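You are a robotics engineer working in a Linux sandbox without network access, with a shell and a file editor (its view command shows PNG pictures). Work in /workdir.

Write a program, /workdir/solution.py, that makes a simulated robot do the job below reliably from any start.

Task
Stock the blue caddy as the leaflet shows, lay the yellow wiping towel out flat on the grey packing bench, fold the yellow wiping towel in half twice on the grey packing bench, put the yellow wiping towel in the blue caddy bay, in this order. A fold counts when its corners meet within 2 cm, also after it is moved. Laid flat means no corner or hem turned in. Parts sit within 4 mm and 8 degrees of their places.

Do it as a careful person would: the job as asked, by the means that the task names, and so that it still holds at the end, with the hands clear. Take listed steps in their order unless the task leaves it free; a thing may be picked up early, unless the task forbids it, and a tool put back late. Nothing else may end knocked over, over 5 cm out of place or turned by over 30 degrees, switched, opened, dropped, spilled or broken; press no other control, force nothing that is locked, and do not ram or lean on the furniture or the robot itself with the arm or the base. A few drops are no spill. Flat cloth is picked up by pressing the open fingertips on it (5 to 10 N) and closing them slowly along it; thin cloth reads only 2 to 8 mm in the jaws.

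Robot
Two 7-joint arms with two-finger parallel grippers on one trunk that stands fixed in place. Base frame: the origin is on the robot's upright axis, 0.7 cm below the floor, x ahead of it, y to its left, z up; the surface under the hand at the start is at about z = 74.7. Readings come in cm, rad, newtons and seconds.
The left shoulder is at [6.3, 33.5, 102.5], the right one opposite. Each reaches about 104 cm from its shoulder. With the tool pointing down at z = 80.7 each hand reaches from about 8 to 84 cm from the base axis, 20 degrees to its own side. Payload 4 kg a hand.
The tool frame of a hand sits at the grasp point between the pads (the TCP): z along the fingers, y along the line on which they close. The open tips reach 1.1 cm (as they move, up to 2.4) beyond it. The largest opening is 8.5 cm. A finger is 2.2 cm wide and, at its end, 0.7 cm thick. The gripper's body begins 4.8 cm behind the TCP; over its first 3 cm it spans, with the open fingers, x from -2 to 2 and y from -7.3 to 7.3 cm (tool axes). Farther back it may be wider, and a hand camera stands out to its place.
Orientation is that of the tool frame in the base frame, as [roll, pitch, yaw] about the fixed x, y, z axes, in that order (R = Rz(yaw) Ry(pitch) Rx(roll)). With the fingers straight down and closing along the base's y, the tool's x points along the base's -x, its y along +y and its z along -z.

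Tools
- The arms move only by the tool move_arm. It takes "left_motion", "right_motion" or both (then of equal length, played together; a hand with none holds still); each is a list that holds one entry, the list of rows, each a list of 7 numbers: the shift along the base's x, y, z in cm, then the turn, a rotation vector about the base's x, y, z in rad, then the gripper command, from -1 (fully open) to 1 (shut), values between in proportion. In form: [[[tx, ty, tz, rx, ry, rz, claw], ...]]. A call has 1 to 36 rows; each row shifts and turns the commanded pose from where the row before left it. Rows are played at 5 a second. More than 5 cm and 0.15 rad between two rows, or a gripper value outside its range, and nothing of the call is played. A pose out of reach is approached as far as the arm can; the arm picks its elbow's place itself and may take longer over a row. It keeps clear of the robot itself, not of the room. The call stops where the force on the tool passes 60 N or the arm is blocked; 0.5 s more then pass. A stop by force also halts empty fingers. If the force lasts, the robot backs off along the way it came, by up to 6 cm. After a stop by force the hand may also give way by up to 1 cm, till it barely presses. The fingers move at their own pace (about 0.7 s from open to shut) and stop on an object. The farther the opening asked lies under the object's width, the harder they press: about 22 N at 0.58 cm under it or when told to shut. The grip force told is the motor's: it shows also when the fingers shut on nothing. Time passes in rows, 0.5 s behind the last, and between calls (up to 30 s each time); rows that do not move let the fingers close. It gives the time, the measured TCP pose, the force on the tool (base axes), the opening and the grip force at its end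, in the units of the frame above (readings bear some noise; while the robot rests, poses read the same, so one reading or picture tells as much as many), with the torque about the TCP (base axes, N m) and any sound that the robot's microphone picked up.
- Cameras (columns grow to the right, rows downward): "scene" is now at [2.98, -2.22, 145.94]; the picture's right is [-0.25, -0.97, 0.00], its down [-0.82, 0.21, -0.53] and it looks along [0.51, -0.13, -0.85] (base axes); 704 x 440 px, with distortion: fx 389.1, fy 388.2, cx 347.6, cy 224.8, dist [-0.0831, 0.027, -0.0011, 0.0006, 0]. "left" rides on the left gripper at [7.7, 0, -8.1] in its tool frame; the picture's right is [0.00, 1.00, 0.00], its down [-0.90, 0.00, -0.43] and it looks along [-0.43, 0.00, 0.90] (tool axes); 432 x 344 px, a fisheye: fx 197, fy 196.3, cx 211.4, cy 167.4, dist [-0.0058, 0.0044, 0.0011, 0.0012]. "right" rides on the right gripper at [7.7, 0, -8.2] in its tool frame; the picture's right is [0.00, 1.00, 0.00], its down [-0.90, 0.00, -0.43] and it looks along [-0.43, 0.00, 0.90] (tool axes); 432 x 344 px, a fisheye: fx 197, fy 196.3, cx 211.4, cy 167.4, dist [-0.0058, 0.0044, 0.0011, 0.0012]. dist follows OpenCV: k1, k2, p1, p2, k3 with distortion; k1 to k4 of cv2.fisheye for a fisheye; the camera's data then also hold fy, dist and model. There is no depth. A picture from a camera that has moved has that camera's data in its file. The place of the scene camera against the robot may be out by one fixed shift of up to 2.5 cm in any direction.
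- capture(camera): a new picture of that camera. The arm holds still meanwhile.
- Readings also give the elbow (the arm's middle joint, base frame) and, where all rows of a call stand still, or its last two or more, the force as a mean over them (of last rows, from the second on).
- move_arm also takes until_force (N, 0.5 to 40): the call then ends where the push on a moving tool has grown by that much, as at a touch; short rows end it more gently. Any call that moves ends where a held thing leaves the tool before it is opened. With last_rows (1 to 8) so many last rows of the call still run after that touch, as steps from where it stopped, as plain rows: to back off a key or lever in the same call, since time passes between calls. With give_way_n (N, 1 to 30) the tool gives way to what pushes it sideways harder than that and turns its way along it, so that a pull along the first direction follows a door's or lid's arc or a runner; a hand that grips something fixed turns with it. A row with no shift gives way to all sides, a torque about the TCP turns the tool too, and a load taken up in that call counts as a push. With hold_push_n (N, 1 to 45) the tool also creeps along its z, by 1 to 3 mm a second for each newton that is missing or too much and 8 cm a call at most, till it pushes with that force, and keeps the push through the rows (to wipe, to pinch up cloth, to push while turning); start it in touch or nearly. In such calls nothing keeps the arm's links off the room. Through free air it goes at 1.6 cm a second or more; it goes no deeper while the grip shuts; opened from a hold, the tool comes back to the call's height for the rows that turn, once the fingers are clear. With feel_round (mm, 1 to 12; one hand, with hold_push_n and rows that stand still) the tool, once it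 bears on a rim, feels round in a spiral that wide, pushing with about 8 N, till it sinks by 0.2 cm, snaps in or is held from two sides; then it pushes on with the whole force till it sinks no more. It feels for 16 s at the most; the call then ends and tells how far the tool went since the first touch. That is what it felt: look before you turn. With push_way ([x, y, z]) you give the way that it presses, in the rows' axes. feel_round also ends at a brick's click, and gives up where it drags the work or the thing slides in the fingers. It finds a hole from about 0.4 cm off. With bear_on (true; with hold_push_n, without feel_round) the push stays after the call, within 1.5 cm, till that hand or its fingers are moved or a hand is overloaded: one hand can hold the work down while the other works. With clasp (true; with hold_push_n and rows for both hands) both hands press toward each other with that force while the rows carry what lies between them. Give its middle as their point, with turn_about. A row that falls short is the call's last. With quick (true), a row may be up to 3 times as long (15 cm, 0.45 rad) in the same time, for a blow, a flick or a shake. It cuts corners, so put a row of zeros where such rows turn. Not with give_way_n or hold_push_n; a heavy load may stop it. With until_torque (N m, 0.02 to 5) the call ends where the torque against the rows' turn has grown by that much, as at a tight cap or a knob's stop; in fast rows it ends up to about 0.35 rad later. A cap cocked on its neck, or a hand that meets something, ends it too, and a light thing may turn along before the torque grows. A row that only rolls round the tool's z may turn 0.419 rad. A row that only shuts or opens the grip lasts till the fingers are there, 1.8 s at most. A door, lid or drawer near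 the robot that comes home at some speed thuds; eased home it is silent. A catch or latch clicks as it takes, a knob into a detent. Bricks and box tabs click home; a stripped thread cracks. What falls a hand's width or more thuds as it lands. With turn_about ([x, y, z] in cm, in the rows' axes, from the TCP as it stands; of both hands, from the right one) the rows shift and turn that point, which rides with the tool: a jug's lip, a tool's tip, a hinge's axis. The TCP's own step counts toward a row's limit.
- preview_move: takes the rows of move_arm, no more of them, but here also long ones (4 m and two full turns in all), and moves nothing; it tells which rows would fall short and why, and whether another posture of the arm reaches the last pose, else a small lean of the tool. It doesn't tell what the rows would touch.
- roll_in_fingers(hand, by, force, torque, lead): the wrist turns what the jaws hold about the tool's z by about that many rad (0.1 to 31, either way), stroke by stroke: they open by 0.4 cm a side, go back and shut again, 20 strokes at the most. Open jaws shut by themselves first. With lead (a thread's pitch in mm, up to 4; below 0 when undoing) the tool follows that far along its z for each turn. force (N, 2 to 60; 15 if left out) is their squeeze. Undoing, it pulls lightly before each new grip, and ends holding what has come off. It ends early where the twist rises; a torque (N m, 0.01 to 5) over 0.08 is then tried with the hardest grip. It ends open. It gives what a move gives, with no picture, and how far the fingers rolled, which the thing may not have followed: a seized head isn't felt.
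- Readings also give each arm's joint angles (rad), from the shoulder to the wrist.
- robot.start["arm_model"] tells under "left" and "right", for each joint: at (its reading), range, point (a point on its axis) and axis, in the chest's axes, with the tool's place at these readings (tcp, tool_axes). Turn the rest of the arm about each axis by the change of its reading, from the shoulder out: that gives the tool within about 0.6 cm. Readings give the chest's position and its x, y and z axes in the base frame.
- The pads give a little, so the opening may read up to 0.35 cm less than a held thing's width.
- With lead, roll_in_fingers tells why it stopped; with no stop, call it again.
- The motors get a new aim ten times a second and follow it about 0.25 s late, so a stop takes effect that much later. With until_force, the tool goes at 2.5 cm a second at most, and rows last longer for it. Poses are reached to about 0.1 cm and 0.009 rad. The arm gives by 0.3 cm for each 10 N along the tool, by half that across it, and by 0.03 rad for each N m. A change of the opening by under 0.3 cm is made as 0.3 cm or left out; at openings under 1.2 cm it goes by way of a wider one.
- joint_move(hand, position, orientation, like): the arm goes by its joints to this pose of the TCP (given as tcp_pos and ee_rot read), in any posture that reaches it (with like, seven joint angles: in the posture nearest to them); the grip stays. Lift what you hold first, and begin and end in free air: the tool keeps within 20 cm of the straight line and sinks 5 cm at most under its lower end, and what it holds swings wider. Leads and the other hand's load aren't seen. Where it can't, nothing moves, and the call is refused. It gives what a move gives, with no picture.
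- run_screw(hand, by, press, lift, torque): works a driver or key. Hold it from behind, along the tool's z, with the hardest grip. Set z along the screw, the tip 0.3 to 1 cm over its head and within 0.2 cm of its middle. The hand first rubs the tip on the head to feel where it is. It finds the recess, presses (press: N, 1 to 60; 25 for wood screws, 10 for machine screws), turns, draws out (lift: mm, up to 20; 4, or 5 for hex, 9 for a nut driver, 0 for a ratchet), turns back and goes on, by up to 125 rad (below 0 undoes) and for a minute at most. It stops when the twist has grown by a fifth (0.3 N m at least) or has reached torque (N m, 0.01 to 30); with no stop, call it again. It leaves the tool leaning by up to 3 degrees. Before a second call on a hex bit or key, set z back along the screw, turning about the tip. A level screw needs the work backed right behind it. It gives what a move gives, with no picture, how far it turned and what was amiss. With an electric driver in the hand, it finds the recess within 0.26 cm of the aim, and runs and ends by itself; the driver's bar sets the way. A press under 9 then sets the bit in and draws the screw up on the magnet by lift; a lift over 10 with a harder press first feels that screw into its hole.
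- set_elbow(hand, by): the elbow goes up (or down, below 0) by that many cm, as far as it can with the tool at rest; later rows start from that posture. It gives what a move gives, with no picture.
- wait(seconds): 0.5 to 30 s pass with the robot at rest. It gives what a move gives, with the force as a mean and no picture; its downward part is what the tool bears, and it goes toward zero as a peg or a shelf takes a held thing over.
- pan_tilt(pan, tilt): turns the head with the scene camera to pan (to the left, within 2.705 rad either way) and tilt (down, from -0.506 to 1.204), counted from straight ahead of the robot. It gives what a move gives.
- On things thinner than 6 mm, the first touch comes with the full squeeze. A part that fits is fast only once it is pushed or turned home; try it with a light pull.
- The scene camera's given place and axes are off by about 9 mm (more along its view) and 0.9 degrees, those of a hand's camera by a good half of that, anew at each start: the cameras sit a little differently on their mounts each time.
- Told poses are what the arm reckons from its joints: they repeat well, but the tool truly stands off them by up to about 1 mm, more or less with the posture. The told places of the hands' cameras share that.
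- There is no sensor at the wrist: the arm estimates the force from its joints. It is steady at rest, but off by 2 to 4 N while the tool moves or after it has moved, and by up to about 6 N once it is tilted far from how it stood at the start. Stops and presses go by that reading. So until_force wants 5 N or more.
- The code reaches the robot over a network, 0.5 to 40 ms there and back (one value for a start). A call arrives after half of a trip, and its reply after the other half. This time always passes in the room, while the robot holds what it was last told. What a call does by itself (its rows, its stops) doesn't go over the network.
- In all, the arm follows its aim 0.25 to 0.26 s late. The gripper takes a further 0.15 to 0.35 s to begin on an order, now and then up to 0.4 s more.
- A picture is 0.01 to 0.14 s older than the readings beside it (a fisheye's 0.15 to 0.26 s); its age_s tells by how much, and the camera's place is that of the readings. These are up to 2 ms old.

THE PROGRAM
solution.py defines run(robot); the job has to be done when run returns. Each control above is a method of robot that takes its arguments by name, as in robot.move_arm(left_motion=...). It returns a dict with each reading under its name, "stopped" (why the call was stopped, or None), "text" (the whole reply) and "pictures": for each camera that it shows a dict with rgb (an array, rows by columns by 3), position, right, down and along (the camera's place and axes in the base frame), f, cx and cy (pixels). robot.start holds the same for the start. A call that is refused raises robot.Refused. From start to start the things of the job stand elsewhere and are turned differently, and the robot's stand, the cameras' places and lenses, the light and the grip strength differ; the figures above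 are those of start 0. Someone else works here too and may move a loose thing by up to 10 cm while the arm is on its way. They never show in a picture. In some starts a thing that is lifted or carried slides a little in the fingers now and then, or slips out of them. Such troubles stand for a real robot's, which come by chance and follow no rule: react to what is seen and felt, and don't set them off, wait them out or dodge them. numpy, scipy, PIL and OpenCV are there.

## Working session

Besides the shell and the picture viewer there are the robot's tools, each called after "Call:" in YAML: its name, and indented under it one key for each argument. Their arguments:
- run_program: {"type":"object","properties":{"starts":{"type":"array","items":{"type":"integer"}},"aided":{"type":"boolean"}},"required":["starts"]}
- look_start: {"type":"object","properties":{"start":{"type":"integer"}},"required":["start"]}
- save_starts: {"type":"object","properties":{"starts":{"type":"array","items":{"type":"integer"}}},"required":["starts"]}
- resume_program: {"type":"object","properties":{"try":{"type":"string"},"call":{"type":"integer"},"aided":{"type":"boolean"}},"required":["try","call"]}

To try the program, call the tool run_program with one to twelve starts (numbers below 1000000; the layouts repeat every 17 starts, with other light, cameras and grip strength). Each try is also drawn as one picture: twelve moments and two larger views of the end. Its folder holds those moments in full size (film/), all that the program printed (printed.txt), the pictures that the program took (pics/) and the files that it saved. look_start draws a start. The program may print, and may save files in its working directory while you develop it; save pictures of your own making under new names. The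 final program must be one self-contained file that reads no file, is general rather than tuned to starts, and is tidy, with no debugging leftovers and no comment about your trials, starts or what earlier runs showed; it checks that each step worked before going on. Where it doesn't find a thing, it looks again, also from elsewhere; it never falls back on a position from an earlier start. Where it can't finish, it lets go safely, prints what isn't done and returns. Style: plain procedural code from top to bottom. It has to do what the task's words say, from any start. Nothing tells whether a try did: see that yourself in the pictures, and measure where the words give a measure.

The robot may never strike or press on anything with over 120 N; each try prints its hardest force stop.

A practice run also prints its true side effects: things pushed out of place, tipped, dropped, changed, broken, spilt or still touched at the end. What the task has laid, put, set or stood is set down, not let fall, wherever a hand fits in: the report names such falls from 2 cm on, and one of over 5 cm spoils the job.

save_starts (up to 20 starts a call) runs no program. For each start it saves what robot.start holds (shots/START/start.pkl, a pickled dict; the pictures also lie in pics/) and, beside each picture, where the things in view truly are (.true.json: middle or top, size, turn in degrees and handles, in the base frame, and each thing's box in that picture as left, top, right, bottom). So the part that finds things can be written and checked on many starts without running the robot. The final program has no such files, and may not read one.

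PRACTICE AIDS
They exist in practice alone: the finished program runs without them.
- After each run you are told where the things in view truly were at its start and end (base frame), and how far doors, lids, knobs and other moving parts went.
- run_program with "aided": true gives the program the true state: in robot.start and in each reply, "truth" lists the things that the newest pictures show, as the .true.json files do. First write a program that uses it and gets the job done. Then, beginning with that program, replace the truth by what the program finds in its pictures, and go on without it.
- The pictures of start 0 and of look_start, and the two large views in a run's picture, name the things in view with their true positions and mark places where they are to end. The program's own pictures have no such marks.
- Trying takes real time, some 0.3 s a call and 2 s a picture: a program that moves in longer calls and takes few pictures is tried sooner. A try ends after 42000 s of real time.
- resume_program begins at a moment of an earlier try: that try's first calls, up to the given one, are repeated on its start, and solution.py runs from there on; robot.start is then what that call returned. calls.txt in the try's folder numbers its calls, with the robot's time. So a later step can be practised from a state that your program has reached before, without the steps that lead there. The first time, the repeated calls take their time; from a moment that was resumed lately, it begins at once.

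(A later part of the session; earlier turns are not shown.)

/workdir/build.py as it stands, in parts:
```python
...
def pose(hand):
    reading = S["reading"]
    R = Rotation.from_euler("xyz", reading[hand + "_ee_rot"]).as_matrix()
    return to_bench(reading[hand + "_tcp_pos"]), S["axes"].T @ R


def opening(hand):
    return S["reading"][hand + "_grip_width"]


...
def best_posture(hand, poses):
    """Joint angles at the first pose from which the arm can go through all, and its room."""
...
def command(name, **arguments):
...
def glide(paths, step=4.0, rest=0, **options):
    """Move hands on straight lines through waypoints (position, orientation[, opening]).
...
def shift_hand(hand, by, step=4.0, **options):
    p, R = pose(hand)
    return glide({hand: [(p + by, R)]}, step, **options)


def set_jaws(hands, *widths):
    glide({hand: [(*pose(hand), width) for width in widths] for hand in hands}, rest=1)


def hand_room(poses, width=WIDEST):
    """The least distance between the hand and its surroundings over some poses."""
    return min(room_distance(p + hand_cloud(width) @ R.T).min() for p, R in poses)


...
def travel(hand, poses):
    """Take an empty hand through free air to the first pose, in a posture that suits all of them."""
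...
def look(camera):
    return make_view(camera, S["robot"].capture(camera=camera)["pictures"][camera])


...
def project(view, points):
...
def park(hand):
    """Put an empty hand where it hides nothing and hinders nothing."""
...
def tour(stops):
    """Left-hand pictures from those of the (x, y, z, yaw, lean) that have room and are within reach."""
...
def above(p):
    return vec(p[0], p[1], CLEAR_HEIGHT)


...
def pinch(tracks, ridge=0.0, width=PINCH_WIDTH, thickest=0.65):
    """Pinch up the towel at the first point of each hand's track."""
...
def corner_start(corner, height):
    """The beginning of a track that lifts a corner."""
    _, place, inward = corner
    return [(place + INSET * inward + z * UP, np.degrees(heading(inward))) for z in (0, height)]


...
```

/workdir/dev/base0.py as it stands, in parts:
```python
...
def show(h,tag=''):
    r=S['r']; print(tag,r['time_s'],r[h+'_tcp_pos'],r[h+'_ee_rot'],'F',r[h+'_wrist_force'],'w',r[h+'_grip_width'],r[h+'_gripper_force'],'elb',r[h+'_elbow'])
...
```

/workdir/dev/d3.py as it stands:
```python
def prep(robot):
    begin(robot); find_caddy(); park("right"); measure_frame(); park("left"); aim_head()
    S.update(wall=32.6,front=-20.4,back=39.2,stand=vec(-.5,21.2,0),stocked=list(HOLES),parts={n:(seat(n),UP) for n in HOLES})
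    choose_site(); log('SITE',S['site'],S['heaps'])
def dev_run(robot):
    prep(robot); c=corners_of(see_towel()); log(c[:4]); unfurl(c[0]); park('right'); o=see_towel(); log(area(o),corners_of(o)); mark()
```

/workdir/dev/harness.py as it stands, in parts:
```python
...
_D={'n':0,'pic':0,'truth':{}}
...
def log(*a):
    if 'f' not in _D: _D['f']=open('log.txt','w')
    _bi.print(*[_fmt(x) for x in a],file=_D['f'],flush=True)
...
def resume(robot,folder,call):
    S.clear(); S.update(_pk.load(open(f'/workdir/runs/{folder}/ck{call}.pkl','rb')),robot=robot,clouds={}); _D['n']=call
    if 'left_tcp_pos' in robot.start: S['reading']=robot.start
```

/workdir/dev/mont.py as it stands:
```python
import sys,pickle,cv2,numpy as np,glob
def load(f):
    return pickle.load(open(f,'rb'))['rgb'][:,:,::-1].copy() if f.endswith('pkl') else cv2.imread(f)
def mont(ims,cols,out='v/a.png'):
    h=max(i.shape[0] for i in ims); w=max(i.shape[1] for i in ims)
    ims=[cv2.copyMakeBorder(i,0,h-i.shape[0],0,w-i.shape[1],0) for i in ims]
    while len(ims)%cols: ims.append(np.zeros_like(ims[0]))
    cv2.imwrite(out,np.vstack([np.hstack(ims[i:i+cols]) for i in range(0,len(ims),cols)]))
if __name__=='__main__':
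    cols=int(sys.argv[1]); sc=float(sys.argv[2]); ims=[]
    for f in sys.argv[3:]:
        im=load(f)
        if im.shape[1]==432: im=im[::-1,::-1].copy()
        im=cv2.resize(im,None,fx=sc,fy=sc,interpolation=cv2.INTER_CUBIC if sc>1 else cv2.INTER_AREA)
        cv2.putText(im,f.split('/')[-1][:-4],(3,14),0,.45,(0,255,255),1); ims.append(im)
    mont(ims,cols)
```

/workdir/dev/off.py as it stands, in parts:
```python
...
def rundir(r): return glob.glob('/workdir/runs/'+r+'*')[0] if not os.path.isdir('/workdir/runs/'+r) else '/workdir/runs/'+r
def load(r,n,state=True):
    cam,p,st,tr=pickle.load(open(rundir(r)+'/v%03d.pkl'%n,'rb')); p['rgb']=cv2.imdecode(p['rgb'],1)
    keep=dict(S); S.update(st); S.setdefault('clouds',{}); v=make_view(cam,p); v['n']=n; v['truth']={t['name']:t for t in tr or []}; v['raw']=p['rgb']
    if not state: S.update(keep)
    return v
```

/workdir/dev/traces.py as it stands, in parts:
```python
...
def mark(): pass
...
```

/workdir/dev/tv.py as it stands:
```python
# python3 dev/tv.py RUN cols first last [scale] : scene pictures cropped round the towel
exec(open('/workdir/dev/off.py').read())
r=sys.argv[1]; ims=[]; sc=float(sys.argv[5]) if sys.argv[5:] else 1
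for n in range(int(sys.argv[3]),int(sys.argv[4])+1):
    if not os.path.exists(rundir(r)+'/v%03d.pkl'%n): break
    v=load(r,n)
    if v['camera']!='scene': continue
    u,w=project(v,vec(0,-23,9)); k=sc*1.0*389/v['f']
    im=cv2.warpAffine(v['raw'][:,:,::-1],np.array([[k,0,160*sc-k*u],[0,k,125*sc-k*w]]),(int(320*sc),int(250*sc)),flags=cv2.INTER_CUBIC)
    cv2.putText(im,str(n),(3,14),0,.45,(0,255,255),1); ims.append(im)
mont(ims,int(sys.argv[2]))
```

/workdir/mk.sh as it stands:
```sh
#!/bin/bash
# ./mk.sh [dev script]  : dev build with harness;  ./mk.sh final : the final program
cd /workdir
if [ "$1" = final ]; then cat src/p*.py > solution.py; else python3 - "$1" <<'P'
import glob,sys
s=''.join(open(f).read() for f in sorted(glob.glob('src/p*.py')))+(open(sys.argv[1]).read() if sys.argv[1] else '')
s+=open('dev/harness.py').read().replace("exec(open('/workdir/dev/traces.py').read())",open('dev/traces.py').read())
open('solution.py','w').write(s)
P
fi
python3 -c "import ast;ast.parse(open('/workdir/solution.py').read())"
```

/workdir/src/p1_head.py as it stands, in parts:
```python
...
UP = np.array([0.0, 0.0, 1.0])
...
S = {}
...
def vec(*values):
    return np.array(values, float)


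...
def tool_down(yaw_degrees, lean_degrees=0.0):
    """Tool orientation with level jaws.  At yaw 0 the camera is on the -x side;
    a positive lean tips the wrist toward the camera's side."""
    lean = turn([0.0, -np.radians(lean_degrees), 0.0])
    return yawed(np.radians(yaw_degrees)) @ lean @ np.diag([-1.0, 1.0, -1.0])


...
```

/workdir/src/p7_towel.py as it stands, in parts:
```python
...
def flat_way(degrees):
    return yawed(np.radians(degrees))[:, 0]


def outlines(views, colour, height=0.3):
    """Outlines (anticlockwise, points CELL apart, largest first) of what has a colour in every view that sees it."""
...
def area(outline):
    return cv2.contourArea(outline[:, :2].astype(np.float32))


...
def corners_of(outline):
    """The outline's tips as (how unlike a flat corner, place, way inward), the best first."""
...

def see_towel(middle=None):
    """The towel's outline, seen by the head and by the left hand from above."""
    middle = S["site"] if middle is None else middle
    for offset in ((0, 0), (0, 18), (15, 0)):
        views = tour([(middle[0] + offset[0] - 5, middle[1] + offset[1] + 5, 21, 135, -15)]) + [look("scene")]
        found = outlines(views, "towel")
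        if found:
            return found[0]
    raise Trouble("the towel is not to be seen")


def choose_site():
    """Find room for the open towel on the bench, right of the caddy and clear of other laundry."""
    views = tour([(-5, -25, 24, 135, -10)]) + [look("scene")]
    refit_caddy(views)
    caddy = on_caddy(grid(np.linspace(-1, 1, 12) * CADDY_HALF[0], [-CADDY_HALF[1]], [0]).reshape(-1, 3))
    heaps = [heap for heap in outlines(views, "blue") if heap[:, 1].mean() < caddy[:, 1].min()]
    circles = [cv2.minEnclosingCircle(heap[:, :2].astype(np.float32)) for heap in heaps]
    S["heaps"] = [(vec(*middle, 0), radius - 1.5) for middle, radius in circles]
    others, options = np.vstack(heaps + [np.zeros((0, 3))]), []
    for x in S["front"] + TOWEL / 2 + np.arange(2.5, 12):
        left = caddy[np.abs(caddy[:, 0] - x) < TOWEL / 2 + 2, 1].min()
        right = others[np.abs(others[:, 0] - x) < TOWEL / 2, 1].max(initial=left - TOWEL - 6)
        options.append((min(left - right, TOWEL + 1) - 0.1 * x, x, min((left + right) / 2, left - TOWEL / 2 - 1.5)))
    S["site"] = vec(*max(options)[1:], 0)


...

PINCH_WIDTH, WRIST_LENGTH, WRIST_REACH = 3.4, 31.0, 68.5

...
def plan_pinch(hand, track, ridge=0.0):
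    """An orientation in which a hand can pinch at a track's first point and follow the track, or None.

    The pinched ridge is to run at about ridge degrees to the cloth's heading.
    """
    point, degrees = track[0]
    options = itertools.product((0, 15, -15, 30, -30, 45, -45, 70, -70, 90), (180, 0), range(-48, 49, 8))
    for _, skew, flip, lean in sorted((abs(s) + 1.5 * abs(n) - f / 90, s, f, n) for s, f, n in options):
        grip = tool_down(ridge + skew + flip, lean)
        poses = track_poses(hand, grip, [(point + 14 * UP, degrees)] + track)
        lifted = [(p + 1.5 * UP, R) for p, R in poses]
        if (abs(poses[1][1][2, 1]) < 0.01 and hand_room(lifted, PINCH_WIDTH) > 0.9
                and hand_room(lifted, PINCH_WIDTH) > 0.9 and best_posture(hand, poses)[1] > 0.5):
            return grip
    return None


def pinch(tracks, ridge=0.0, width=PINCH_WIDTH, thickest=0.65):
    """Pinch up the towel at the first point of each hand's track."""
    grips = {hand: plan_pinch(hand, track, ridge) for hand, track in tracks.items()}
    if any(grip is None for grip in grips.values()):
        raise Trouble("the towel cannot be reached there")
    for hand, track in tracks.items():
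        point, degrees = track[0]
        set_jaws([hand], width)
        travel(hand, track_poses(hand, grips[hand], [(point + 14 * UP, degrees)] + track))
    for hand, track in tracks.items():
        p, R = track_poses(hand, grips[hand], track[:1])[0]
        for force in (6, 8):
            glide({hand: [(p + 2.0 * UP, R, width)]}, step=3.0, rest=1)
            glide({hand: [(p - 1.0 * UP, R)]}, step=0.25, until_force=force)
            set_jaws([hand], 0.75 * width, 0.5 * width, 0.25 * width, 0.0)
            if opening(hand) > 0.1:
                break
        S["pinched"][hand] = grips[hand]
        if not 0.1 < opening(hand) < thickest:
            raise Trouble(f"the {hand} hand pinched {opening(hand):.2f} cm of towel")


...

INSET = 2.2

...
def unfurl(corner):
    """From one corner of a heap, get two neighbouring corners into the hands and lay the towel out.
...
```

```bash
cd /workdir && python3 - <<'P'
import re
f='src/p7_towel.py'; s=open(f).read()
s=s.replace('''def see_towel(middle=None):
    """The towel's outline, seen by the head and by the left hand from above."""
    middle = S["site"] if middle is None else middle
    for offset in ((0, 0), (0, 18), (15, 0)):
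        views = tour([(middle[0] + offset[0] - 5, middle[1] + offset[1] + 5, 21, 135, -15)]) + [look("scene")]
        found = outlines(views, "towel")
''','''def views_of(middle):
    """Pictures of a place on the bench, by the left hand from above and by the head."""
    views = tour([(middle[0] - 5, middle[1] + 5, 22, 135, -15)])
    park("left")
    return views + [look("scene")]


def see_towel(middle=None):
    """The towel's outline."""
    middle = S["site"] if middle is None else middle
    for offset in ((0, 0, 0), (0, 18, 0), (15, 0, 0)):
        found = outlines(views_of(middle + offset), "towel")
''')
s=s.replace('''    views = tour([(-5, -25, 24, 135, -10)]) + [look("scene")]
''','''    views = views_of(vec(0, -30, 0))
''')
s=s.replace('''        if (abs(poses[1][1][2, 1]) < 0.01 and hand_room(lifted, PINCH_WIDTH) > 0.9
                and hand_room(lifted, PINCH_WIDTH) > 0.9 and best_posture(hand, poses)[1] > 0.5):
''','''        if (abs(poses[1][1][2, 1]) < 0.01 and hand_room(lifted, PINCH_WIDTH) > 0.9
                and best_posture(hand, poses)[1] > 0.5):
''')
s=s.replace('''        for force in (6, 8):
            glide({hand: [(p + 2.0 * UP, R, width)]}, step=3.0, rest=1)
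            glide({hand: [(p - 1.0 * UP, R)]}, step=0.25, until_force=force)
            set_jaws([hand], 0.75 * width, 0.5 * width, 0.25 * width, 0.0)
''','''        for push in (7, 10):
            glide({hand: [(p + 2.0 * UP, R, width)]}, step=3.0, rest=1)
            glide({hand: [(p - 1.0 * UP, R)]}, step=0.25, until_force=6)
            closing = [(*pose(hand), share * width) for share in (1, 1, 1, 1, 1, 0.75, 0.5, 0.25, 0)]
            glide({hand: closing}, rest=3, hold_push_n=push, push_way=[0, 0, -1])
''')
open(f,'w').write(s)
P
./mk.sh dev/d3.py
```

```text
(no output)
```

Call:
run_program:
  starts: [16,10]
  aided: true

```text
start 16: the program ran to its end; ended at 75 s after 37 calls; force stops 0; side effects: none; picture: runs/013_start16/film.png
truly, at the start (base frame, cm): soda wash bottle middle [81.4, 35.7, 79.7], turned -110.0 degrees; top-up water bottle middle [61.7, 39.7, 81.2], turned -89.0 degrees; terminal grease tub middle [53.6, 47.2, 77.2], turned -89.0 degrees; bulb hydrometer middle [53.7, 39.6, 81.7], turned -89.0 degrees; spare fuse tube middle [31.7, 38.8, 77.3], turned 103.0 degrees; plus post adapter middle [45.7, 39.5, 76.9], turned -89.0 degrees; minus post adapter middle [35.4, 51.6, 76.4], turned 9.0 degrees; terminal brush middle [62.2, 46.8, 78.8], turned 139.0 degrees; yellow wiping towel middle [51.3, -4.2, 75.9], its own corners [[49.7, -8.0, 74.3], [41.2, -3.1, 74.3], [47.7, 4.4, 76.2], [60.5, -15.9, 74.3]], 30% lying open; grey packing bench top [70.4, -15.1, 74.0], turned -89.0 degrees; blue caddy bay top [45.0, 21.8, 74.5], turned -89.0 degrees; supplies stand middle [49.7, 43.3, 74.9], turned -89.0 degrees; blue call-out caddy middle [50.5, 21.8, 75.8], turned -89.0 degrees; blue work t-shirt middle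 [52.3, -36.6, 78.1], its own corners (two of the hem, then the upper outer ends) [[56.5, -23.0, 74.1], [54.2, -36.6, 74.1], [44.6, -28.1, 74.2], [60.1, -29.6, 74.1]], the middle of its top edge [51.7, -50.6, 74.9], 13% lying open
truly, at the end (base frame, cm): soda wash bottle middle [81.4, 35.7, 79.7], turned -110.0 degrees; top-up water bottle middle [61.7, 39.7, 81.2], turned -89.0 degrees; terminal grease tub middle [53.6, 47.2, 77.2], turned -89.0 degrees; bulb hydrometer middle [53.7, 39.6, 81.7], turned -89.0 degrees; spare fuse tube middle [31.7, 38.8, 77.3], turned 103.0 degrees; plus post adapter middle [45.7, 39.5, 76.9], turned -89.0 degrees; minus post adapter middle [35.4, 51.6, 76.4], turned 9.0 degrees; terminal brush middle [62.2, 46.8, 78.8], turned 139.0 degrees; yellow wiping towel middle [52.2, -4.6, 75.8], its own corners [[49.7, -8.1, 74.2], [41.2, -3.1, 74.3], [55.6, 7.5, 74.3], [62.3, -15.6, 74.3]], 33% lying open; grey packing bench top [70.4, -15.1, 74.0], turned -89.0 degrees; blue caddy bay top [45.0, 21.8, 74.5], turned -89.0 degrees; supplies stand middle [49.7, 43.3, 74.9], turned -89.0 degrees; blue call-out caddy middle [50.5, 21.8, 75.8], turned -89.0 degrees; blue work t-shirt middle [52.3, -36.6, 78.1], its own corners (two of the hem, then the upper outer ends) [[56.5, -23.0, 74.1], [54.2, -36.6, 74.1], [44.6, -28.1, 74.2], [60.1, -29.6, 74.1]], the middle of its top edge [51.7, -50.6, 74.9], 13% lying open
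CRASH Trouble('a move was stopped: stopped in row 12 (right hand): the held thing left the tool; the comma

start 10: the program ran to its end; ended at 73 s after 36 calls; force stops 0; side effects: wiping towel is still touched; picture: runs/013_start10/film.png
truly, at the start (base frame, cm): soda wash bottle middle [44.5, 72.1, 80.5], turned 62.0 degrees; top-up water bottle middle [55.6, 86.9, 81.0], turned 60.0 degrees; terminal grease tub middle [33.6, 74.6, 77.5], turned -59.0 degrees; bulb hydrometer middle [37.5, 68.1, 82.0], turned -59.0 degrees; spare fuse tube middle [26.7, 70.4, 78.1], turned -59.0 degrees; plus post adapter middle [58.2, 72.2, 76.7], turned 17.0 degrees; minus post adapter middle [18.0, 70.3, 76.7], turned 21.0 degrees; terminal brush middle [18.3, 56.6, 78.6], turned -132.0 degrees; yellow wiping towel middle [57.7, 29.2, 76.2], its own corners [[58.3, 25.1, 74.6], [48.5, 25.0, 74.6], [50.3, 34.7, 76.5], [71.6, 23.8, 74.6]], 30% lying open; grey packing bench top [79.8, 29.6, 74.3], turned -59.0 degrees; blue caddy bay top [39.1, 48.3, 74.8], turned -59.0 degrees; blue call-out caddy middle [43.8, 51.1, 76.1], turned -59.0 degrees; supplies stand middle [32.1, 69.2, 75.2], turned -59.0 degrees
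truly, at the end (base frame, cm): soda wash bottle middle [44.5, 72.1, 80.5], turned 62.0 degrees; top-up water bottle middle [55.6, 86.9, 81.0], turned 60.0 degrees; terminal grease tub middle [33.6, 74.6, 77.5], turned -59.0 degrees; bulb hydrometer middle [37.5, 68.1, 82.0], turned -59.0 degrees; spare fuse tube middle [26.7, 70.4, 78.1], turned -59.0 degrees; plus post adapter middle [58.2, 72.2, 76.7], turned 17.0 degrees; minus post adapter middle [18.0, 70.3, 76.7], turned 21.0 degrees; terminal brush middle [18.3, 56.6, 78.6], turned -132.0 degrees; yellow wiping towel middle [57.8, 29.2, 76.2], its own corners [[58.3, 25.1, 74.6], [48.5, 25.0, 74.6], [50.3, 34.7, 76.5], [70.1, 24.3, 74.6]], 29% lying open; grey packing bench top [79.8, 29.6, 74.3], turned -59.0 degrees; blue caddy bay top [39.1, 48.3, 74.8], turned -59.0 degrees; blue work t-shirt middle [75.2, 1.8, 78.4], its own corners (two of the hem, then the upper outer ends) [[71.9, 15.7, 74.5], [76.8, 2.7, 74.4], [64.2, 5.2, 74.6], [78.3, 11.8, 74.4]], the middle of its top edge [81.7, -10.5, 75.2], 13% lying open; supplies stand middle [32.1, 69.2, 75.2], turned -59.0 degrees; blue call-out caddy middle [43.8, 51.1, 76.1], turned -59.0 degrees
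CRASH Trouble('the right hand pinched 0.68 cm of towel')
```

```bash
cd /workdir && for r in 16 10; do sed -n '/>> unfurl/,$p' runs/013_start$r/log.txt | grep -v CRASH | cut -c1-200; done; ls runs/013_start16/film
```

```text
>> unfurl at call 31
= plan_pinch right -> R(-180,-0,0) [0.2s]
#32 move_ t55 r [ -3.36 -63.75 34.22] R(-191,-0,0) F [ 0 0 -2] w 3.39 q3 0.03 ey -57.05 
#33 move_ t59 r [ 9.65 -35.43 16.37] R(-82,-0,-0) F [ 0 0 -1] w 3.39 q3 -0.43 ey -51.29 
#34 move_ t61 r [ 9.6 -35.41 4.37] R(-82,0,-0) F [0 0 0] w 3.39 q3 -0.38 ey -50.36 
#35 move_ t64 r [ 9.64 -35.41 2.69] R(-82,-0,-0) F [-1 0 2] w 3.45 q3 -0.38 ey -50.16 {until_force:6}
#36 move_ t72 r [ 9.75 -35.35 2.75] R(-82,-0,1) F [-1 2 7] w 0.39 q3 -0.38 ey -50.14 {hold_push_n:7}
#37 move_ t75 r [ 6.51 -31.12 25.59] R(-100,0,-1) F [ 0 0 -1] w 0.03 q3 -0.37 ey -48.34 
!! NOTE 37 stopped in row 12 (right hand): the held thing left the tool; the commanded pose is now the measured one
!! TROUBLE in unfurl a move was stopped: stopped in row 12 (right hand): the held thing left the tool; the commanded pose is now the measured one
>> unfurl at call 31
= plan_pinch right -> R(-250,-40,0) [2.8s]
#32 move_ t54 r [-44.73 -81.8 33.85] R(-221,-0,-0) F [-1 -1 1] w 3.40 q3 0.03 ey -60.62 
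#33 joint t60 r [ 8.84 -35.7 16.49] R(-155,-42,1) F [-1 0 0] w 3.40 q3 1.11 ey -35.52 
#34 move_ t62 r [ 8.93 -35.66 4.52] R(-155,-40,-0) F [-1 -1 0] w 3.40 q3 1.03 ey -35.67 
#35 move_ t65 r [ 8.99 -35.69 2.82] R(-155,-40,-0) F [-1 0 2] w 3.40 q3 1.03 ey -35.61 {until_force:6}
#36 move_ t73 r [ 9.01 -35.48 2.84] R(-155,-40,0) F [-1 0 7] w 0.68 q3 1.02 ey -35.41 {hold_push_n:7}
!! TROUBLE in unfurl the right hand pinched 0.68 cm of towel
00_0s.png
01_0s.png
02_18s.png
03_25s.png
04_32s.png
05_38s.png
06_40s.png
07_46s.png
08_53s.png
09_53s.png
10_72s.png
11_75s.png
```

```bash
cd /workdir && sed -i 's/thickest=0.65/thickest=1.0/; s/^PINCH_WIDTH, WRIST_LENGTH, WRIST_REACH = 3.4/PINCH_WIDTH, WRIST_LENGTH, WRIST_REACH = 4.0/' src/p7_towel.py && cat > dev/d4.py <<'P'

def dev_run(robot):
    resume(robot,'013_start16',31); c=(17,vec(9.9,-37.6,0),flat_way(98)); unfurl(c); park('right'); o=see_towel(); log(area(o),corners_of(o)); mark()
P
./mk.sh dev/d4.py; grep -B1 ">> unfurl" runs/013_start16/log.txt | cut -c1-100
```

```text
((16.09 [ 9.91 -37.6 0. ] [-0.14 0.99 0. ]) (25.42 [ -6.33 -32.83 0. ] [0.79 0.62 0. ]) (27.60 [ 11.
>> unfurl at call 31
```

Call:
resume_program:
  try: "013_start16"
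  call: 31
  aided: true

```text
start 16: the program ran to its end; ended at 73 s after 6 calls; force stops 0; side effects: none; picture: runs/014_start16/film.png
truly, at the start (base frame, cm): soda wash bottle middle [81.4, 35.7, 79.7], turned -110.0 degrees; top-up water bottle middle [61.7, 39.7, 81.2], turned -89.0 degrees; terminal grease tub middle [53.6, 47.2, 77.2], turned -89.0 degrees; bulb hydrometer middle [53.7, 39.6, 81.7], turned -89.0 degrees; spare fuse tube middle [31.7, 38.8, 77.3], turned 103.0 degrees; plus post adapter middle [45.7, 39.5, 76.9], turned -89.0 degrees; minus post adapter middle [35.4, 51.6, 76.4], turned 9.0 degrees; terminal brush middle [62.2, 46.8, 78.8], turned 139.0 degrees; yellow wiping towel middle [51.3, -4.2, 75.9], its own corners [[49.7, -8.0, 74.3], [41.2, -3.1, 74.3], [47.7, 4.4, 76.2], [60.5, -15.9, 74.3]], 30% lying open; grey packing bench top [70.4, -15.1, 74.0], turned -89.0 degrees; blue caddy bay top [45.0, 21.8, 74.5], turned -89.0 degrees; supplies stand middle [49.7, 43.3, 74.9], turned -89.0 degrees; blue call-out caddy middle [50.5, 21.8, 75.8], turned -89.0 degrees; blue work t-shirt middle [52.3, -36.6, 78.1], its own corners (two of the hem, then the upper outer ends) [[56.5, -23.0, 74.1], [54.2, -36.6, 74.1], [44.6, -28.1, 74.2], [60.1, -29.6, 74.1]], the middle of its top edge [51.7, -50.6, 74.9], 13% lying open
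truly, at the end (base frame, cm): soda wash bottle middle [81.4, 35.7, 79.7], turned -110.0 degrees; top-up water bottle middle [61.7, 39.7, 81.2], turned -89.0 degrees; terminal grease tub middle [53.6, 47.2, 77.2], turned -89.0 degrees; bulb hydrometer middle [53.7, 39.6, 81.7], turned -89.0 degrees; spare fuse tube middle [31.7, 38.8, 77.3], turned 103.0 degrees; plus post adapter middle [45.7, 39.5, 76.9], turned -89.0 degrees; minus post adapter middle [35.4, 51.6, 76.4], turned 9.0 degrees; terminal brush middle [62.2, 46.8, 78.8], turned 139.0 degrees; yellow wiping towel middle [59.8, -2.4, 75.9], its own corners [[62.7, -0.9, 74.3], [44.3, 3.1, 74.3], [72.4, -6.0, 74.3], [71.2, -4.0, 75.9]], 28% lying open; grey packing bench top [70.4, -15.1, 74.0], turned -89.0 degrees; blue caddy bay top [45.0, 21.8, 74.5], turned -89.0 degrees; supplies stand middle [49.7, 43.3, 74.9], turned -89.0 degrees; blue call-out caddy middle [50.5, 21.8, 75.8], turned -89.0 degrees
CRASH Trouble('a move was stopped: stopped in row 21 (right hand): the held thing left the tool; the comma
```

```bash
cd /workdir && sed -n '/>> unfurl/,$p' runs/014_start16/log.txt | grep -v CRASH | cut -c1-200; cat runs/014_start16/printed.txt | head; grep -c . runs/014_start16/calls.txt; tail -3 runs/014_start16/calls.txt | cut -c1-300
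```

```text
>> unfurl at call 31
= plan_pinch right -> R(-180,-0,0) [0.2s]
#32 move_ t54 r [ -3.33 -63.76 34.2 ] R(-191,-0,0) F [ 0 0 -1] w 3.99 q3 0.03 ey -57.04 
#33 move_ t59 r [ 9.63 -35.45 16.39] R(-82,0,-0) F [ 0 -1 0] w 3.99 q3 -0.42 ey -51.09 
#34 move_ t61 r [ 9.55 -35.43 4.34] R(-82,-0,0) F [ 0 -1 0] w 3.99 q3 -0.38 ey -50.34 
#35 move_ t64 r [ 9.64 -35.35 2.63] R(-82,-0,-0) F [-1 0 2] w 4.05 q3 -0.37 ey -50.17 {until_force:6}
#36 move_ t68 r [ 9.73 -35.31 2.74] R(-82,-0,0) F [-2 1 7] w 0.36 q3 -0.37 ey -50.06 {hold_push_n:7}
#37 move_ t73 r [ 9.05 -26.01 41.55] R(-138,-17,2) F [-1 0 -1] w 0.00 q3 -0.26 ey -47.47 
!! NOTE 37 stopped in row 21 (right hand): the held thing left the tool; the commanded pose is now the measured one
!! TROUBLE in unfurl a move was stopped: stopped in row 21 (right hand): the held thing left the tool; the commanded pose is now the measured one
CRASH Trouble('a move was stopped: stopped in row 21 (right hand): the held thing left the tool; the comma
37
35 63.5 s move_arm
36 68.0 s move_arm
37 72.9 s move_arm
```

View /workdir/runs/014_start16/film.png

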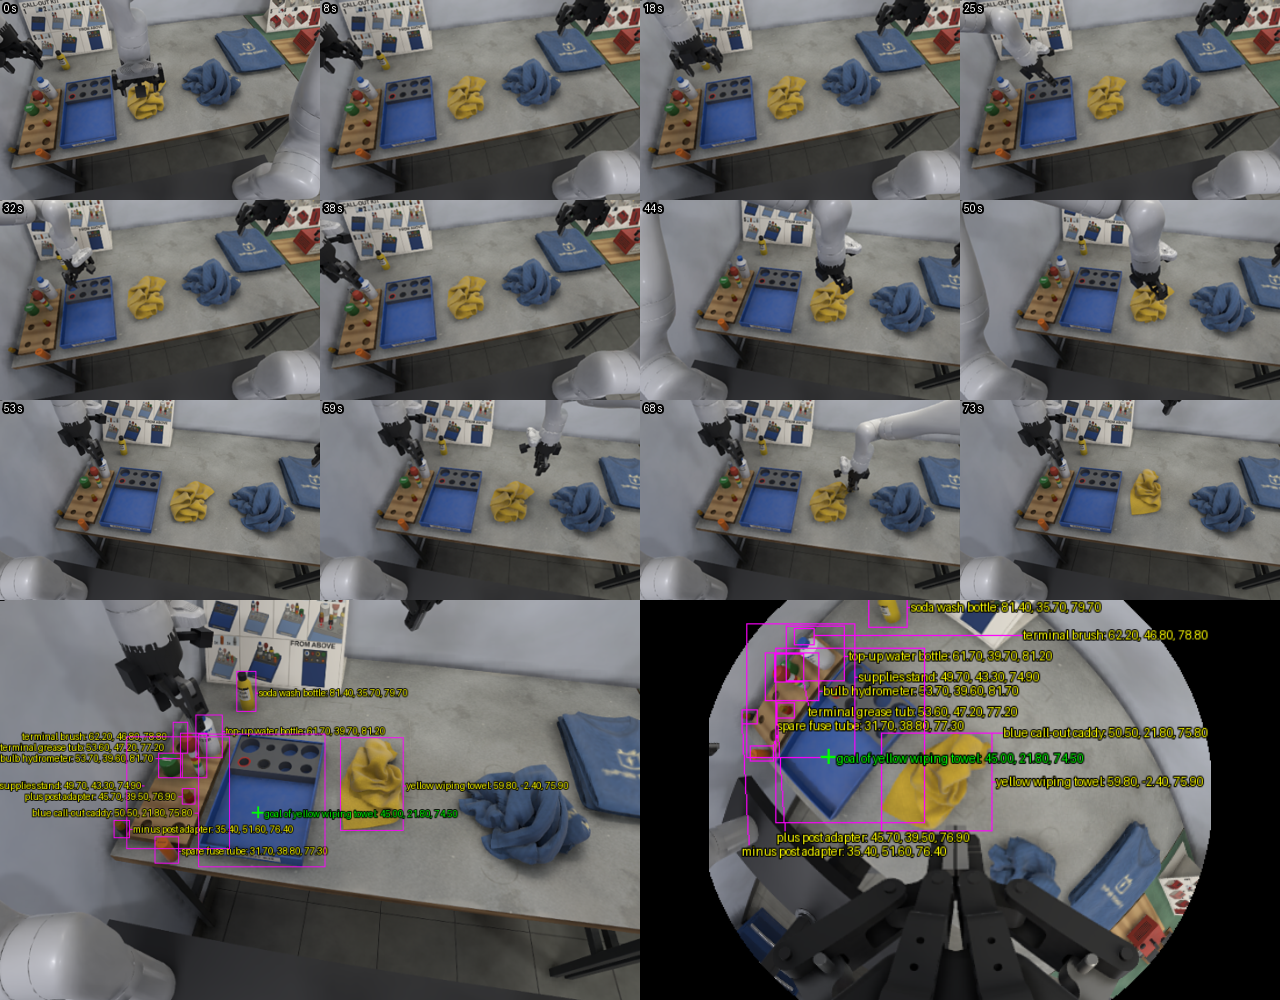

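```bash
cd /workdir && cat > dev/d4.py <<'P'

def dev_run(robot):
    resume(robot,'013_start16',31); c=(17,vec(9.9,-37.6,0),flat_way(98))
    pinch({'right':corner_start(c,12)}); look('right')
    travel('left',[(vec(9,-22,12),tool_down(-90,50))])
    for dz in (3,4,5,6,8,8,8):
        shift_hand('right',dz*UP,step=3.0,rest=2); look('right')
        if pose('right')[0][2]<22: look('left')
    for k in range(3):
        command('wait',seconds=4); log(opening('right'))
    look('right')
P
./mk.sh dev/d4.py
```

```text
(no output)
```

Call:
resume_program:
  try: "013_start16"
  call: 31
  aided: true

```text
start 16: the program ran to its end; ended at 83 s after 24 calls; force stops 0; side effects: wiping towel is still touched; picture: runs/015_start16/film.png
truly, at the start (base frame, cm): soda wash bottle middle [81.4, 35.7, 79.7], turned -110.0 degrees; top-up water bottle middle [61.7, 39.7, 81.2], turned -89.0 degrees; terminal grease tub middle [53.6, 47.2, 77.2], turned -89.0 degrees; bulb hydrometer middle [53.7, 39.6, 81.7], turned -89.0 degrees; spare fuse tube middle [31.7, 38.8, 77.3], turned 103.0 degrees; plus post adapter middle [45.7, 39.5, 76.9], turned -89.0 degrees; minus post adapter middle [35.4, 51.6, 76.4], turned 9.0 degrees; terminal brush middle [62.2, 46.8, 78.8], turned 139.0 degrees; yellow wiping towel middle [51.3, -4.2, 75.9], its own corners [[49.7, -8.0, 74.3], [41.2, -3.1, 74.3], [47.7, 4.4, 76.2], [60.5, -15.9, 74.3]], 30% lying open; grey packing bench top [70.4, -15.1, 74.0], turned -89.0 degrees; blue caddy bay top [45.0, 21.8, 74.5], turned -89.0 degrees; supplies stand middle [49.7, 43.3, 74.9], turned -89.0 degrees; blue call-out caddy middle [50.5, 21.8, 75.8], turned -89.0 degrees; blue work t-shirt middle [52.3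, -36.6, 78.1], its own corners (two of the hem, then the upper outer ends) [[56.5, -23.0, 74.1], [54.2, -36.6, 74.1], [44.6, -28.1, 74.2], [60.1, -29.6, 74.1]], the middle of its top edge [51.7, -50.6, 74.9], 13% lying open
truly, at the end (base frame, cm): soda wash bottle middle [81.4, 35.7, 79.7], turned -110.0 degrees; top-up water bottle middle [61.7, 39.7, 81.2], turned -89.0 degrees; terminal grease tub middle [53.6, 47.2, 77.2], turned -89.0 degrees; bulb hydrometer middle [53.7, 39.6, 81.7], turned -89.0 degrees; spare fuse tube middle [31.7, 38.8, 77.3], turned 103.0 degrees; plus post adapter middle [45.7, 39.5, 76.9], turned -89.0 degrees; minus post adapter middle [35.4, 51.6, 76.4], turned 9.0 degrees; terminal brush middle [62.2, 46.8, 78.8], turned 139.0 degrees; yellow wiping towel middle [59.7, -11.5, 92.8], its own corners [[60.8, -12.0, 85.0], [53.2, -4.6, 74.3], [61.7, -17.8, 85.3], [59.7, -16.0, 112.9]], 18% lying open; grey packing bench top [70.4, -15.1, 74.0], turned -89.0 degrees; blue caddy bay top [45.0, 21.8, 74.5], turned -89.0 degrees; blue call-out caddy middle [50.5, 21.8, 75.8], turned -89.0 degrees; blue work t-shirt middle [52.3, -36.6, 78.1], its own corners (two of the hem, then the upper outer ends) [[56.5, -23.0, 74.1], [54.2, -36.6, 74.1], [44.6, -28.1, 74.2], [60.1, -29.6, 74.1]], the middle of its top edge [51.7, -50.6, 74.9], 13% lying open
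CRASH Trouble('a pose was out of reach')
```

```bash
cd /workdir && cat > dev/hv.py <<'P'
# python3 dev/hv.py RUN cols first last [camera] [half] : hand pictures cropped round the right/own fingertips
exec(open('/workdir/dev/off.py').read())
r=sys.argv[1]; ims=[]; cam=sys.argv[5] if sys.argv[5:] else 'any'; half=int(sys.argv[6]) if sys.argv[6:] else 50
for n in range(int(sys.argv[3]),int(sys.argv[4])+1):
    if not os.path.exists(rundir(r)+'/v%03d.pkl'%n): break
    v=load(r,n)
    if v['camera']=='scene' or cam not in ('any','own',v['camera']): continue
    p,R=pose(v['camera'] if cam=='own' else 'right'); u,w=project(v,p+2*R[:,2]); k=110/half
    im=cv2.warpAffine(v['raw'][:,:,::-1],np.array([[k,0,110-k*u],[0,k,110-k*w]]),(220,220),flags=cv2.INTER_CUBIC)
    cv2.putText(im,str(n),(3,14),0,.45,(0,255,255),1); ims.append(im)
mont(ims,int(sys.argv[2]))
P
grep -v "pic" runs/015*/log.txt | cut -c1-150; python3 dev/hv.py 015 5 1 30
```

```text
= plan_pinch right -> R(-180,-0,0) [0.0s]
#32 move_ t54 r [ -3.33 -63.76 34.19] R(-191,-0,0) F [-1 0 -2] w 3.99 q3 0.03 ey -57.04 
#33 move_ t58 r [ 9.62 -35.45 16.38] R(-82,0,0) F [-1 -2 -1] w 3.99 q3 -0.42 ey -51.09 
#34 move_ t60 r [ 9.55 -35.41 4.35] R(-82,0,-0) F [0 0 0] w 3.99 q3 -0.38 ey -50.14 
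#35 move_ t63 r [ 9.63 -35.34 2.64] R(-82,0,-0) F [0 0 2] w 4.05 q3 -0.37 ey -49.97 {until_force:6}
#36 move_ t67 r [ 9.74 -35.33 2.74] R(-82,-1,0) F [-1 0 7] w 0.36 q3 -0.37 ey -50.16 {hold_push_n:7}
#38 move_ t71 l [ 9.05 -22.03 12.04] R(-90,50,-0) F [-2 -1 -1] w 8.52 q3 -0.26 ey 11.16 
#39 move_ t73 r [ 9.57 -35.4 5.21] R(-82,-0,0) F [ 0 0 -2] w 0.36 q3 -0.38 ey -50.43 
#42 move_ t74 r [ 9.61 -35.37 9.26] R(-82,-0,0) F [ 0 0 -2] w 0.36 q3 -0.40 ey -50.82 
#45 move_ t76 r [ 9.59 -35.39 14.21] R(-82,-0,0) F [ 0 0 -2] w 0.36 q3 -0.42 ey -51.20 
#48 move_ t78 r [ 9.63 -35.41 20.22] R(-82,-0,0) F [-2 -1 -2] w 0.36 q3 -0.43 ey -51.37 
#51 move_ t80 r [ 9.58 -35.4 28.25] R(-82,-0,0) F [ 0 0 -3] w 0.36 q3 -0.44 ey -50.97 
#53 move_ t82 r [ 9.57 -35.41 36.24] R(-82,-0,0) F [ 0 -1 -4] w 0.36 q3 -0.43 ey -49.46 
#55 move_ t83 r [ 9.61 -35.38 41.75] R(-82,-0,0) F [ 0 0 -2] w 0.36 q3 -0.26 ey -46.09 
!! NOTE 55 right hand out of reach, approached as far as the arm can: row 4 (row 4: joint 6 at its end (1 is at the shoulder); short by 1.8 cm and 0.0
!! CRASH Traceback (most recent call last): File "solution.py", line 1647, in run try: _run(_Robot(robot)) ~~~~^^^^^^^^^^^^^^^ File "solution.py", lin
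```

View /workdir/v/a.png

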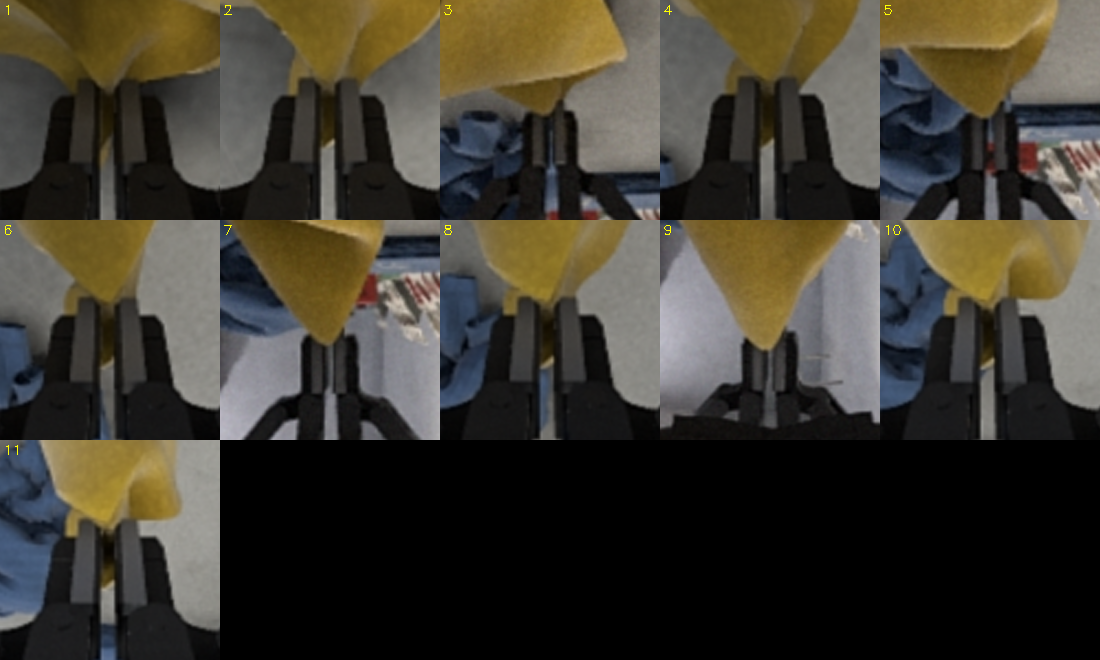

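```bash
cd /workdir && sed -i 's/^INSET = 2.2/INSET = 1.4/' src/p7_towel.py && cat > dev/d4.py <<'P'

def dev_run(robot):
    resume(robot,'013_start16',31); c=(17,vec(9.6,-37.7,0),flat_way(95)); unfurl(c); park('right'); o=see_towel(); log(area(o),corners_of(o)); mark()
P
cat >> dev/traces.py <<'P'
_pinch=pinch
def pinch(tracks,*a,**k):
    try: _pinch(tracks,*a,**k)
    finally:
        if _D.get('film',True):
            for h in tracks: look(h)
P
./mk.sh dev/d4.py
```

```text
(no output)
```

Call:
resume_program:
  try: "013_start16"
  call: 31
  aided: true

```text
start 16: the program ran to its end; ended at 88 s after 10 calls; force stops 0; side effects: none; picture: runs/016_start16/film.png
truly, at the start (base frame, cm): soda wash bottle middle [81.4, 35.7, 79.7], turned -110.0 degrees; top-up water bottle middle [61.7, 39.7, 81.2], turned -89.0 degrees; terminal grease tub middle [53.6, 47.2, 77.2], turned -89.0 degrees; bulb hydrometer middle [53.7, 39.6, 81.7], turned -89.0 degrees; spare fuse tube middle [31.7, 38.8, 77.3], turned 103.0 degrees; plus post adapter middle [45.7, 39.5, 76.9], turned -89.0 degrees; minus post adapter middle [35.4, 51.6, 76.4], turned 9.0 degrees; terminal brush middle [62.2, 46.8, 78.8], turned 139.0 degrees; yellow wiping towel middle [51.3, -4.2, 75.9], its own corners [[49.7, -8.0, 74.3], [41.2, -3.1, 74.3], [47.7, 4.4, 76.2], [60.5, -15.9, 74.3]], 30% lying open; grey packing bench top [70.4, -15.1, 74.0], turned -89.0 degrees; blue caddy bay top [45.0, 21.8, 74.5], turned -89.0 degrees; supplies stand middle [49.7, 43.3, 74.9], turned -89.0 degrees; blue call-out caddy middle [50.5, 21.8, 75.8], turned -89.0 degrees; blue work t-shirt middle [52.3, -36.6, 78.1], its own corners (two of the hem, then the upper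 outer ends) [[56.5, -23.0, 74.1], [54.2, -36.6, 74.1], [44.6, -28.1, 74.2], [60.1, -29.6, 74.1]], the middle of its top edge [51.7, -50.6, 74.9], 13% lying open
truly, at the end (base frame, cm): soda wash bottle middle [81.4, 35.7, 79.7], turned -110.0 degrees; top-up water bottle middle [61.7, 39.7, 81.2], turned -89.0 degrees; terminal grease tub middle [53.6, 47.2, 77.2], turned -89.0 degrees; bulb hydrometer middle [53.7, 39.6, 81.7], turned -89.0 degrees; spare fuse tube middle [31.7, 38.8, 77.3], turned 103.0 degrees; plus post adapter middle [45.7, 39.5, 76.9], turned -89.0 degrees; minus post adapter middle [35.4, 51.6, 76.4], turned 9.0 degrees; terminal brush middle [62.2, 46.8, 78.8], turned 139.0 degrees; yellow wiping towel middle [52.1, -5.0, 75.9], its own corners [[49.7, -8.0, 74.3], [41.2, -3.1, 74.3], [54.7, 6.6, 74.3], [60.2, -8.8, 78.0]], 32% lying open; grey packing bench top [70.4, -15.1, 74.0], turned -89.0 degrees; blue caddy bay top [45.0, 21.8, 74.5], turned -89.0 degrees; supplies stand middle [49.7, 43.3, 74.9], turned -89.0 degrees; blue call-out caddy middle [50.5, 21.8, 75.8], turned -89.0 degrees; blue work t-shirt middle [52.3, -36.6, 78.1], its own corners (two of the hem, then the upper outer ends) [[56.5, -23.0, 74.1], [54.2, -36.6, 74.1], [44.6, -28.1, 74.2], [60.1, -29.6, 74.1]], the middle of its top edge [51.7, -50.6, 74.9], 13% lying open
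CRASH Trouble('a move was stopped: stopped in row 13 (right hand): the held thing left the tool; the comma
```

```bash
cd /workdir && grep -v " pic [0-9]* [lrs][eic]\|CRASH" runs/016*/log.txt | cut -c1-170; python3 dev/tv.py 016 4 1 40
```

```text
>> unfurl at call 31
= plan_pinch right -> R(-180,-0,0) [0.3s]
#32 move_ t54 r [ -3.33 -63.76 34.2 ] R(-191,-0,0) F [-1 0 -1] w 3.99 q3 0.03 ey -57.04 
#33 move_ t59 r [ 9.45 -36.36 16.38] R(-85,0,-0) F [-1 -1 -1] w 3.99 q3 -0.41 ey -51.49 
#34 move_ t61 r [ 9.47 -36.28 4.36] R(-85,-0,0) F [ 1 0 -1] w 3.99 q3 -0.37 ey -50.73 
#35 move_ t64 r [ 9.55 -36.29 2.62] R(-85,-0,0) F [-1 0 2] w 4.05 q3 -0.36 ey -50.56 {until_force:6}
#36 move_ t72 r [ 9.67 -36.23 2.75] R(-85,0,0) F [0 1 6] w 0.00 q3 -0.36 ey -50.35 {hold_push_n:7}
#37 move_ t74 r [ 9.35 -36.38 3.81] R(-85,0,-0) F [ 0 0 -2] w 3.99 q3 -0.37 ey -50.55 
#38 move_ t76 r [ 9.39 -36.28 2.59] R(-85,-0,-0) F [-1 0 1] w 3.99 q3 -0.37 ey -50.67 {until_force:6}
#39 move_ t85 r [ 9.67 -36.22 2.67] R(-85,-1,0) F [-1 -1 10] w 0.27 q3 -0.37 ey -50.67 {hold_push_n:10}
#41 move_ t88 r [ 6.03 -30.95 26.55] R(-103,0,-0) F [0 0 0] w 0.00 q3 -0.36 ey -48.25 
!! NOTE 41 stopped in row 13 (right hand): the held thing left the tool; the commanded pose is now the measured one
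!! TROUBLE in unfurl a move was stopped: stopped in row 13 (right hand): the held thing left the tool; the commanded pose is now the measured oneTraceback (most recent call last):
  File "/workdir/dev/tv.py", line 11, in <module>
    mont(ims,int(sys.argv[2]))
    ~~~~^^^^^^^^^^^^^^^^^^^^^^
  File "/workdir/dev/mont.py", line 5, in mont
    h=max(i.shape[0] for i in ims); w=max(i.shape[1] for i in ims)
ValueError: max() iterable argument is empty
```

View /workdir/v/a.png

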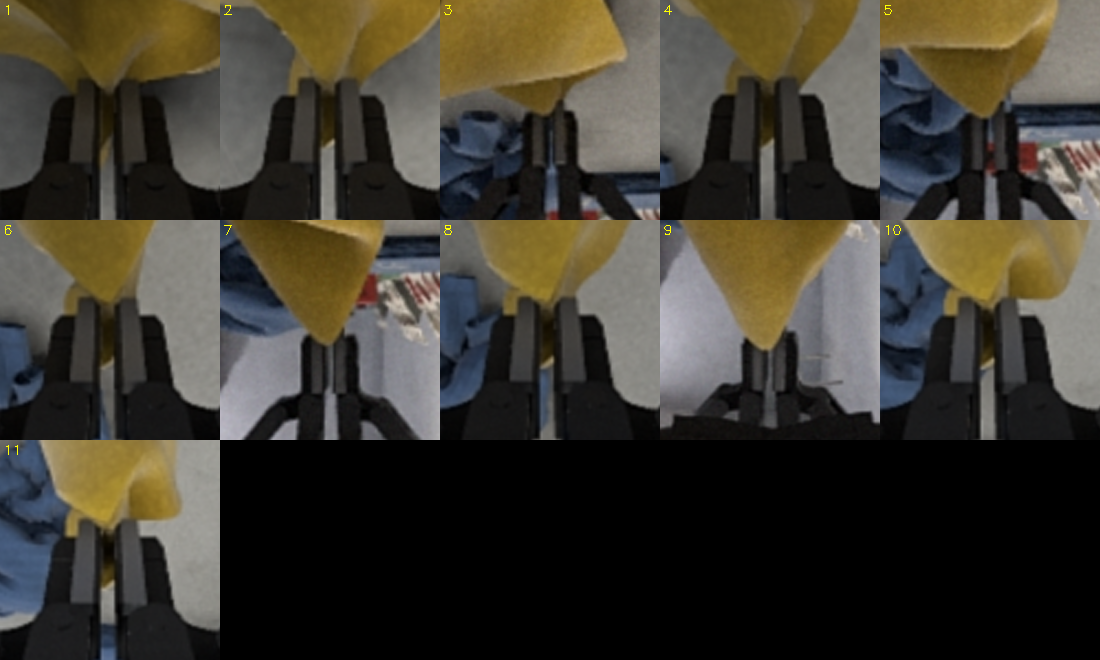

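```bash
cd /workdir && sed -i 's/^INSET = 1.4/INSET = 3.2/; s/^PINCH_WIDTH, WRIST_LENGTH, WRIST_REACH = 4.0/PINCH_WIDTH, WRIST_LENGTH, WRIST_REACH = 5.2/' src/p7_towel.py && ./mk.sh dev/d4.py; cat > dev/show.sh <<'P'
#!/bin/bash
# dev/show.sh RUN : condensed towel log
grep -v " pic [0-9]* [lrs][eic]\|CRASH\|plan_pinch.*\[0" runs/$1*/log.txt | sed -n "/${2:->>}/,\$p" | awk '/^ *#/{ if ($0 ~ /hold_push/) print; else last=$0; next} /^TW carry|^!!/{if(last)print last; last=""} {print}' | sed 's/ q3 [-0-9.]* ey [-0-9.]*//g; s/move_ //' | cut -c1-${3:-170}
P
chmod +x dev/show.sh
```

```text
(no output)
```

Call:
resume_program:
  try: "013_start16"
  call: 31
  aided: true

```text
start 16: the program ran to its end; ended at 184 s after 50 calls; force stops 0; side effects: none; picture: runs/017_start16/film.png
truly, at the start (base frame, cm): soda wash bottle middle [81.4, 35.7, 79.7], turned -110.0 degrees; top-up water bottle middle [61.7, 39.7, 81.2], turned -89.0 degrees; terminal grease tub middle [53.6, 47.2, 77.2], turned -89.0 degrees; bulb hydrometer middle [53.7, 39.6, 81.7], turned -89.0 degrees; spare fuse tube middle [31.7, 38.8, 77.3], turned 103.0 degrees; plus post adapter middle [45.7, 39.5, 76.9], turned -89.0 degrees; minus post adapter middle [35.4, 51.6, 76.4], turned 9.0 degrees; terminal brush middle [62.2, 46.8, 78.8], turned 139.0 degrees; yellow wiping towel middle [51.3, -4.2, 75.9], its own corners [[49.7, -8.0, 74.3], [41.2, -3.1, 74.3], [47.7, 4.4, 76.2], [60.5, -15.9, 74.3]], 30% lying open; grey packing bench top [70.4, -15.1, 74.0], turned -89.0 degrees; blue caddy bay top [45.0, 21.8, 74.5], turned -89.0 degrees; supplies stand middle [49.7, 43.3, 74.9], turned -89.0 degrees; blue call-out caddy middle [50.5, 21.8, 75.8], turned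 -89.0 degrees; blue work t-shirt middle [52.3, -36.6, 78.1], its own corners (two of the hem, then the upper outer ends) [[56.5, -23.0, 74.1], [54.2, -36.6, 74.1], [44.6, -28.1, 74.2], [60.1, -29.6, 74.1]], the middle of its top edge [51.7, -50.6, 74.9], 13% lying open
truly, at the end (base frame, cm): soda wash bottle middle [81.4, 35.7, 79.7], turned -110.0 degrees; top-up water bottle middle [61.7, 39.7, 81.2], turned -89.0 degrees; terminal grease tub middle [53.6, 47.2, 77.2], turned -89.0 degrees; bulb hydrometer middle [53.7, 39.6, 81.7], turned -89.0 degrees; spare fuse tube middle [31.7, 38.8, 77.3], turned 103.0 degrees; plus post adapter middle [45.7, 39.5, 76.9], turned -89.0 degrees; minus post adapter middle [35.4, 51.6, 76.4], turned 9.0 degrees; terminal brush middle [62.2, 46.8, 78.8], turned 139.0 degrees; yellow wiping towel middle [47.3, -6.1, 74.5], its own corners [[32.5, 7.9, 74.3], [53.2, 7.4, 74.3], [64.9, -20.2, 74.3], [32.7, -22.6, 74.4]], 79% lying open; grey packing bench top [70.4, -15.1, 74.0], turned -89.0 degrees; blue caddy bay top [45.0, 21.8, 74.5], turned -89.0 degrees; blue work t-shirt middle [52.3, -36.6, 78.1], its own corners (two of the hem, then the upper outer ends) [[56.5, -23.0, 74.1], [54.2, -36.6, 74.1], [44.6, -28.1, 74.2], [60.1, -29.6, 74.1]], the middle of its top edge [51.7, -50.6, 74.9], 13% lying open; supplies stand middle [49.7, 43.3, 74.9], turned -89.0 degrees; blue call-out caddy middle [50.5, 21.8, 75.8], turned -89.0 degrees
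```

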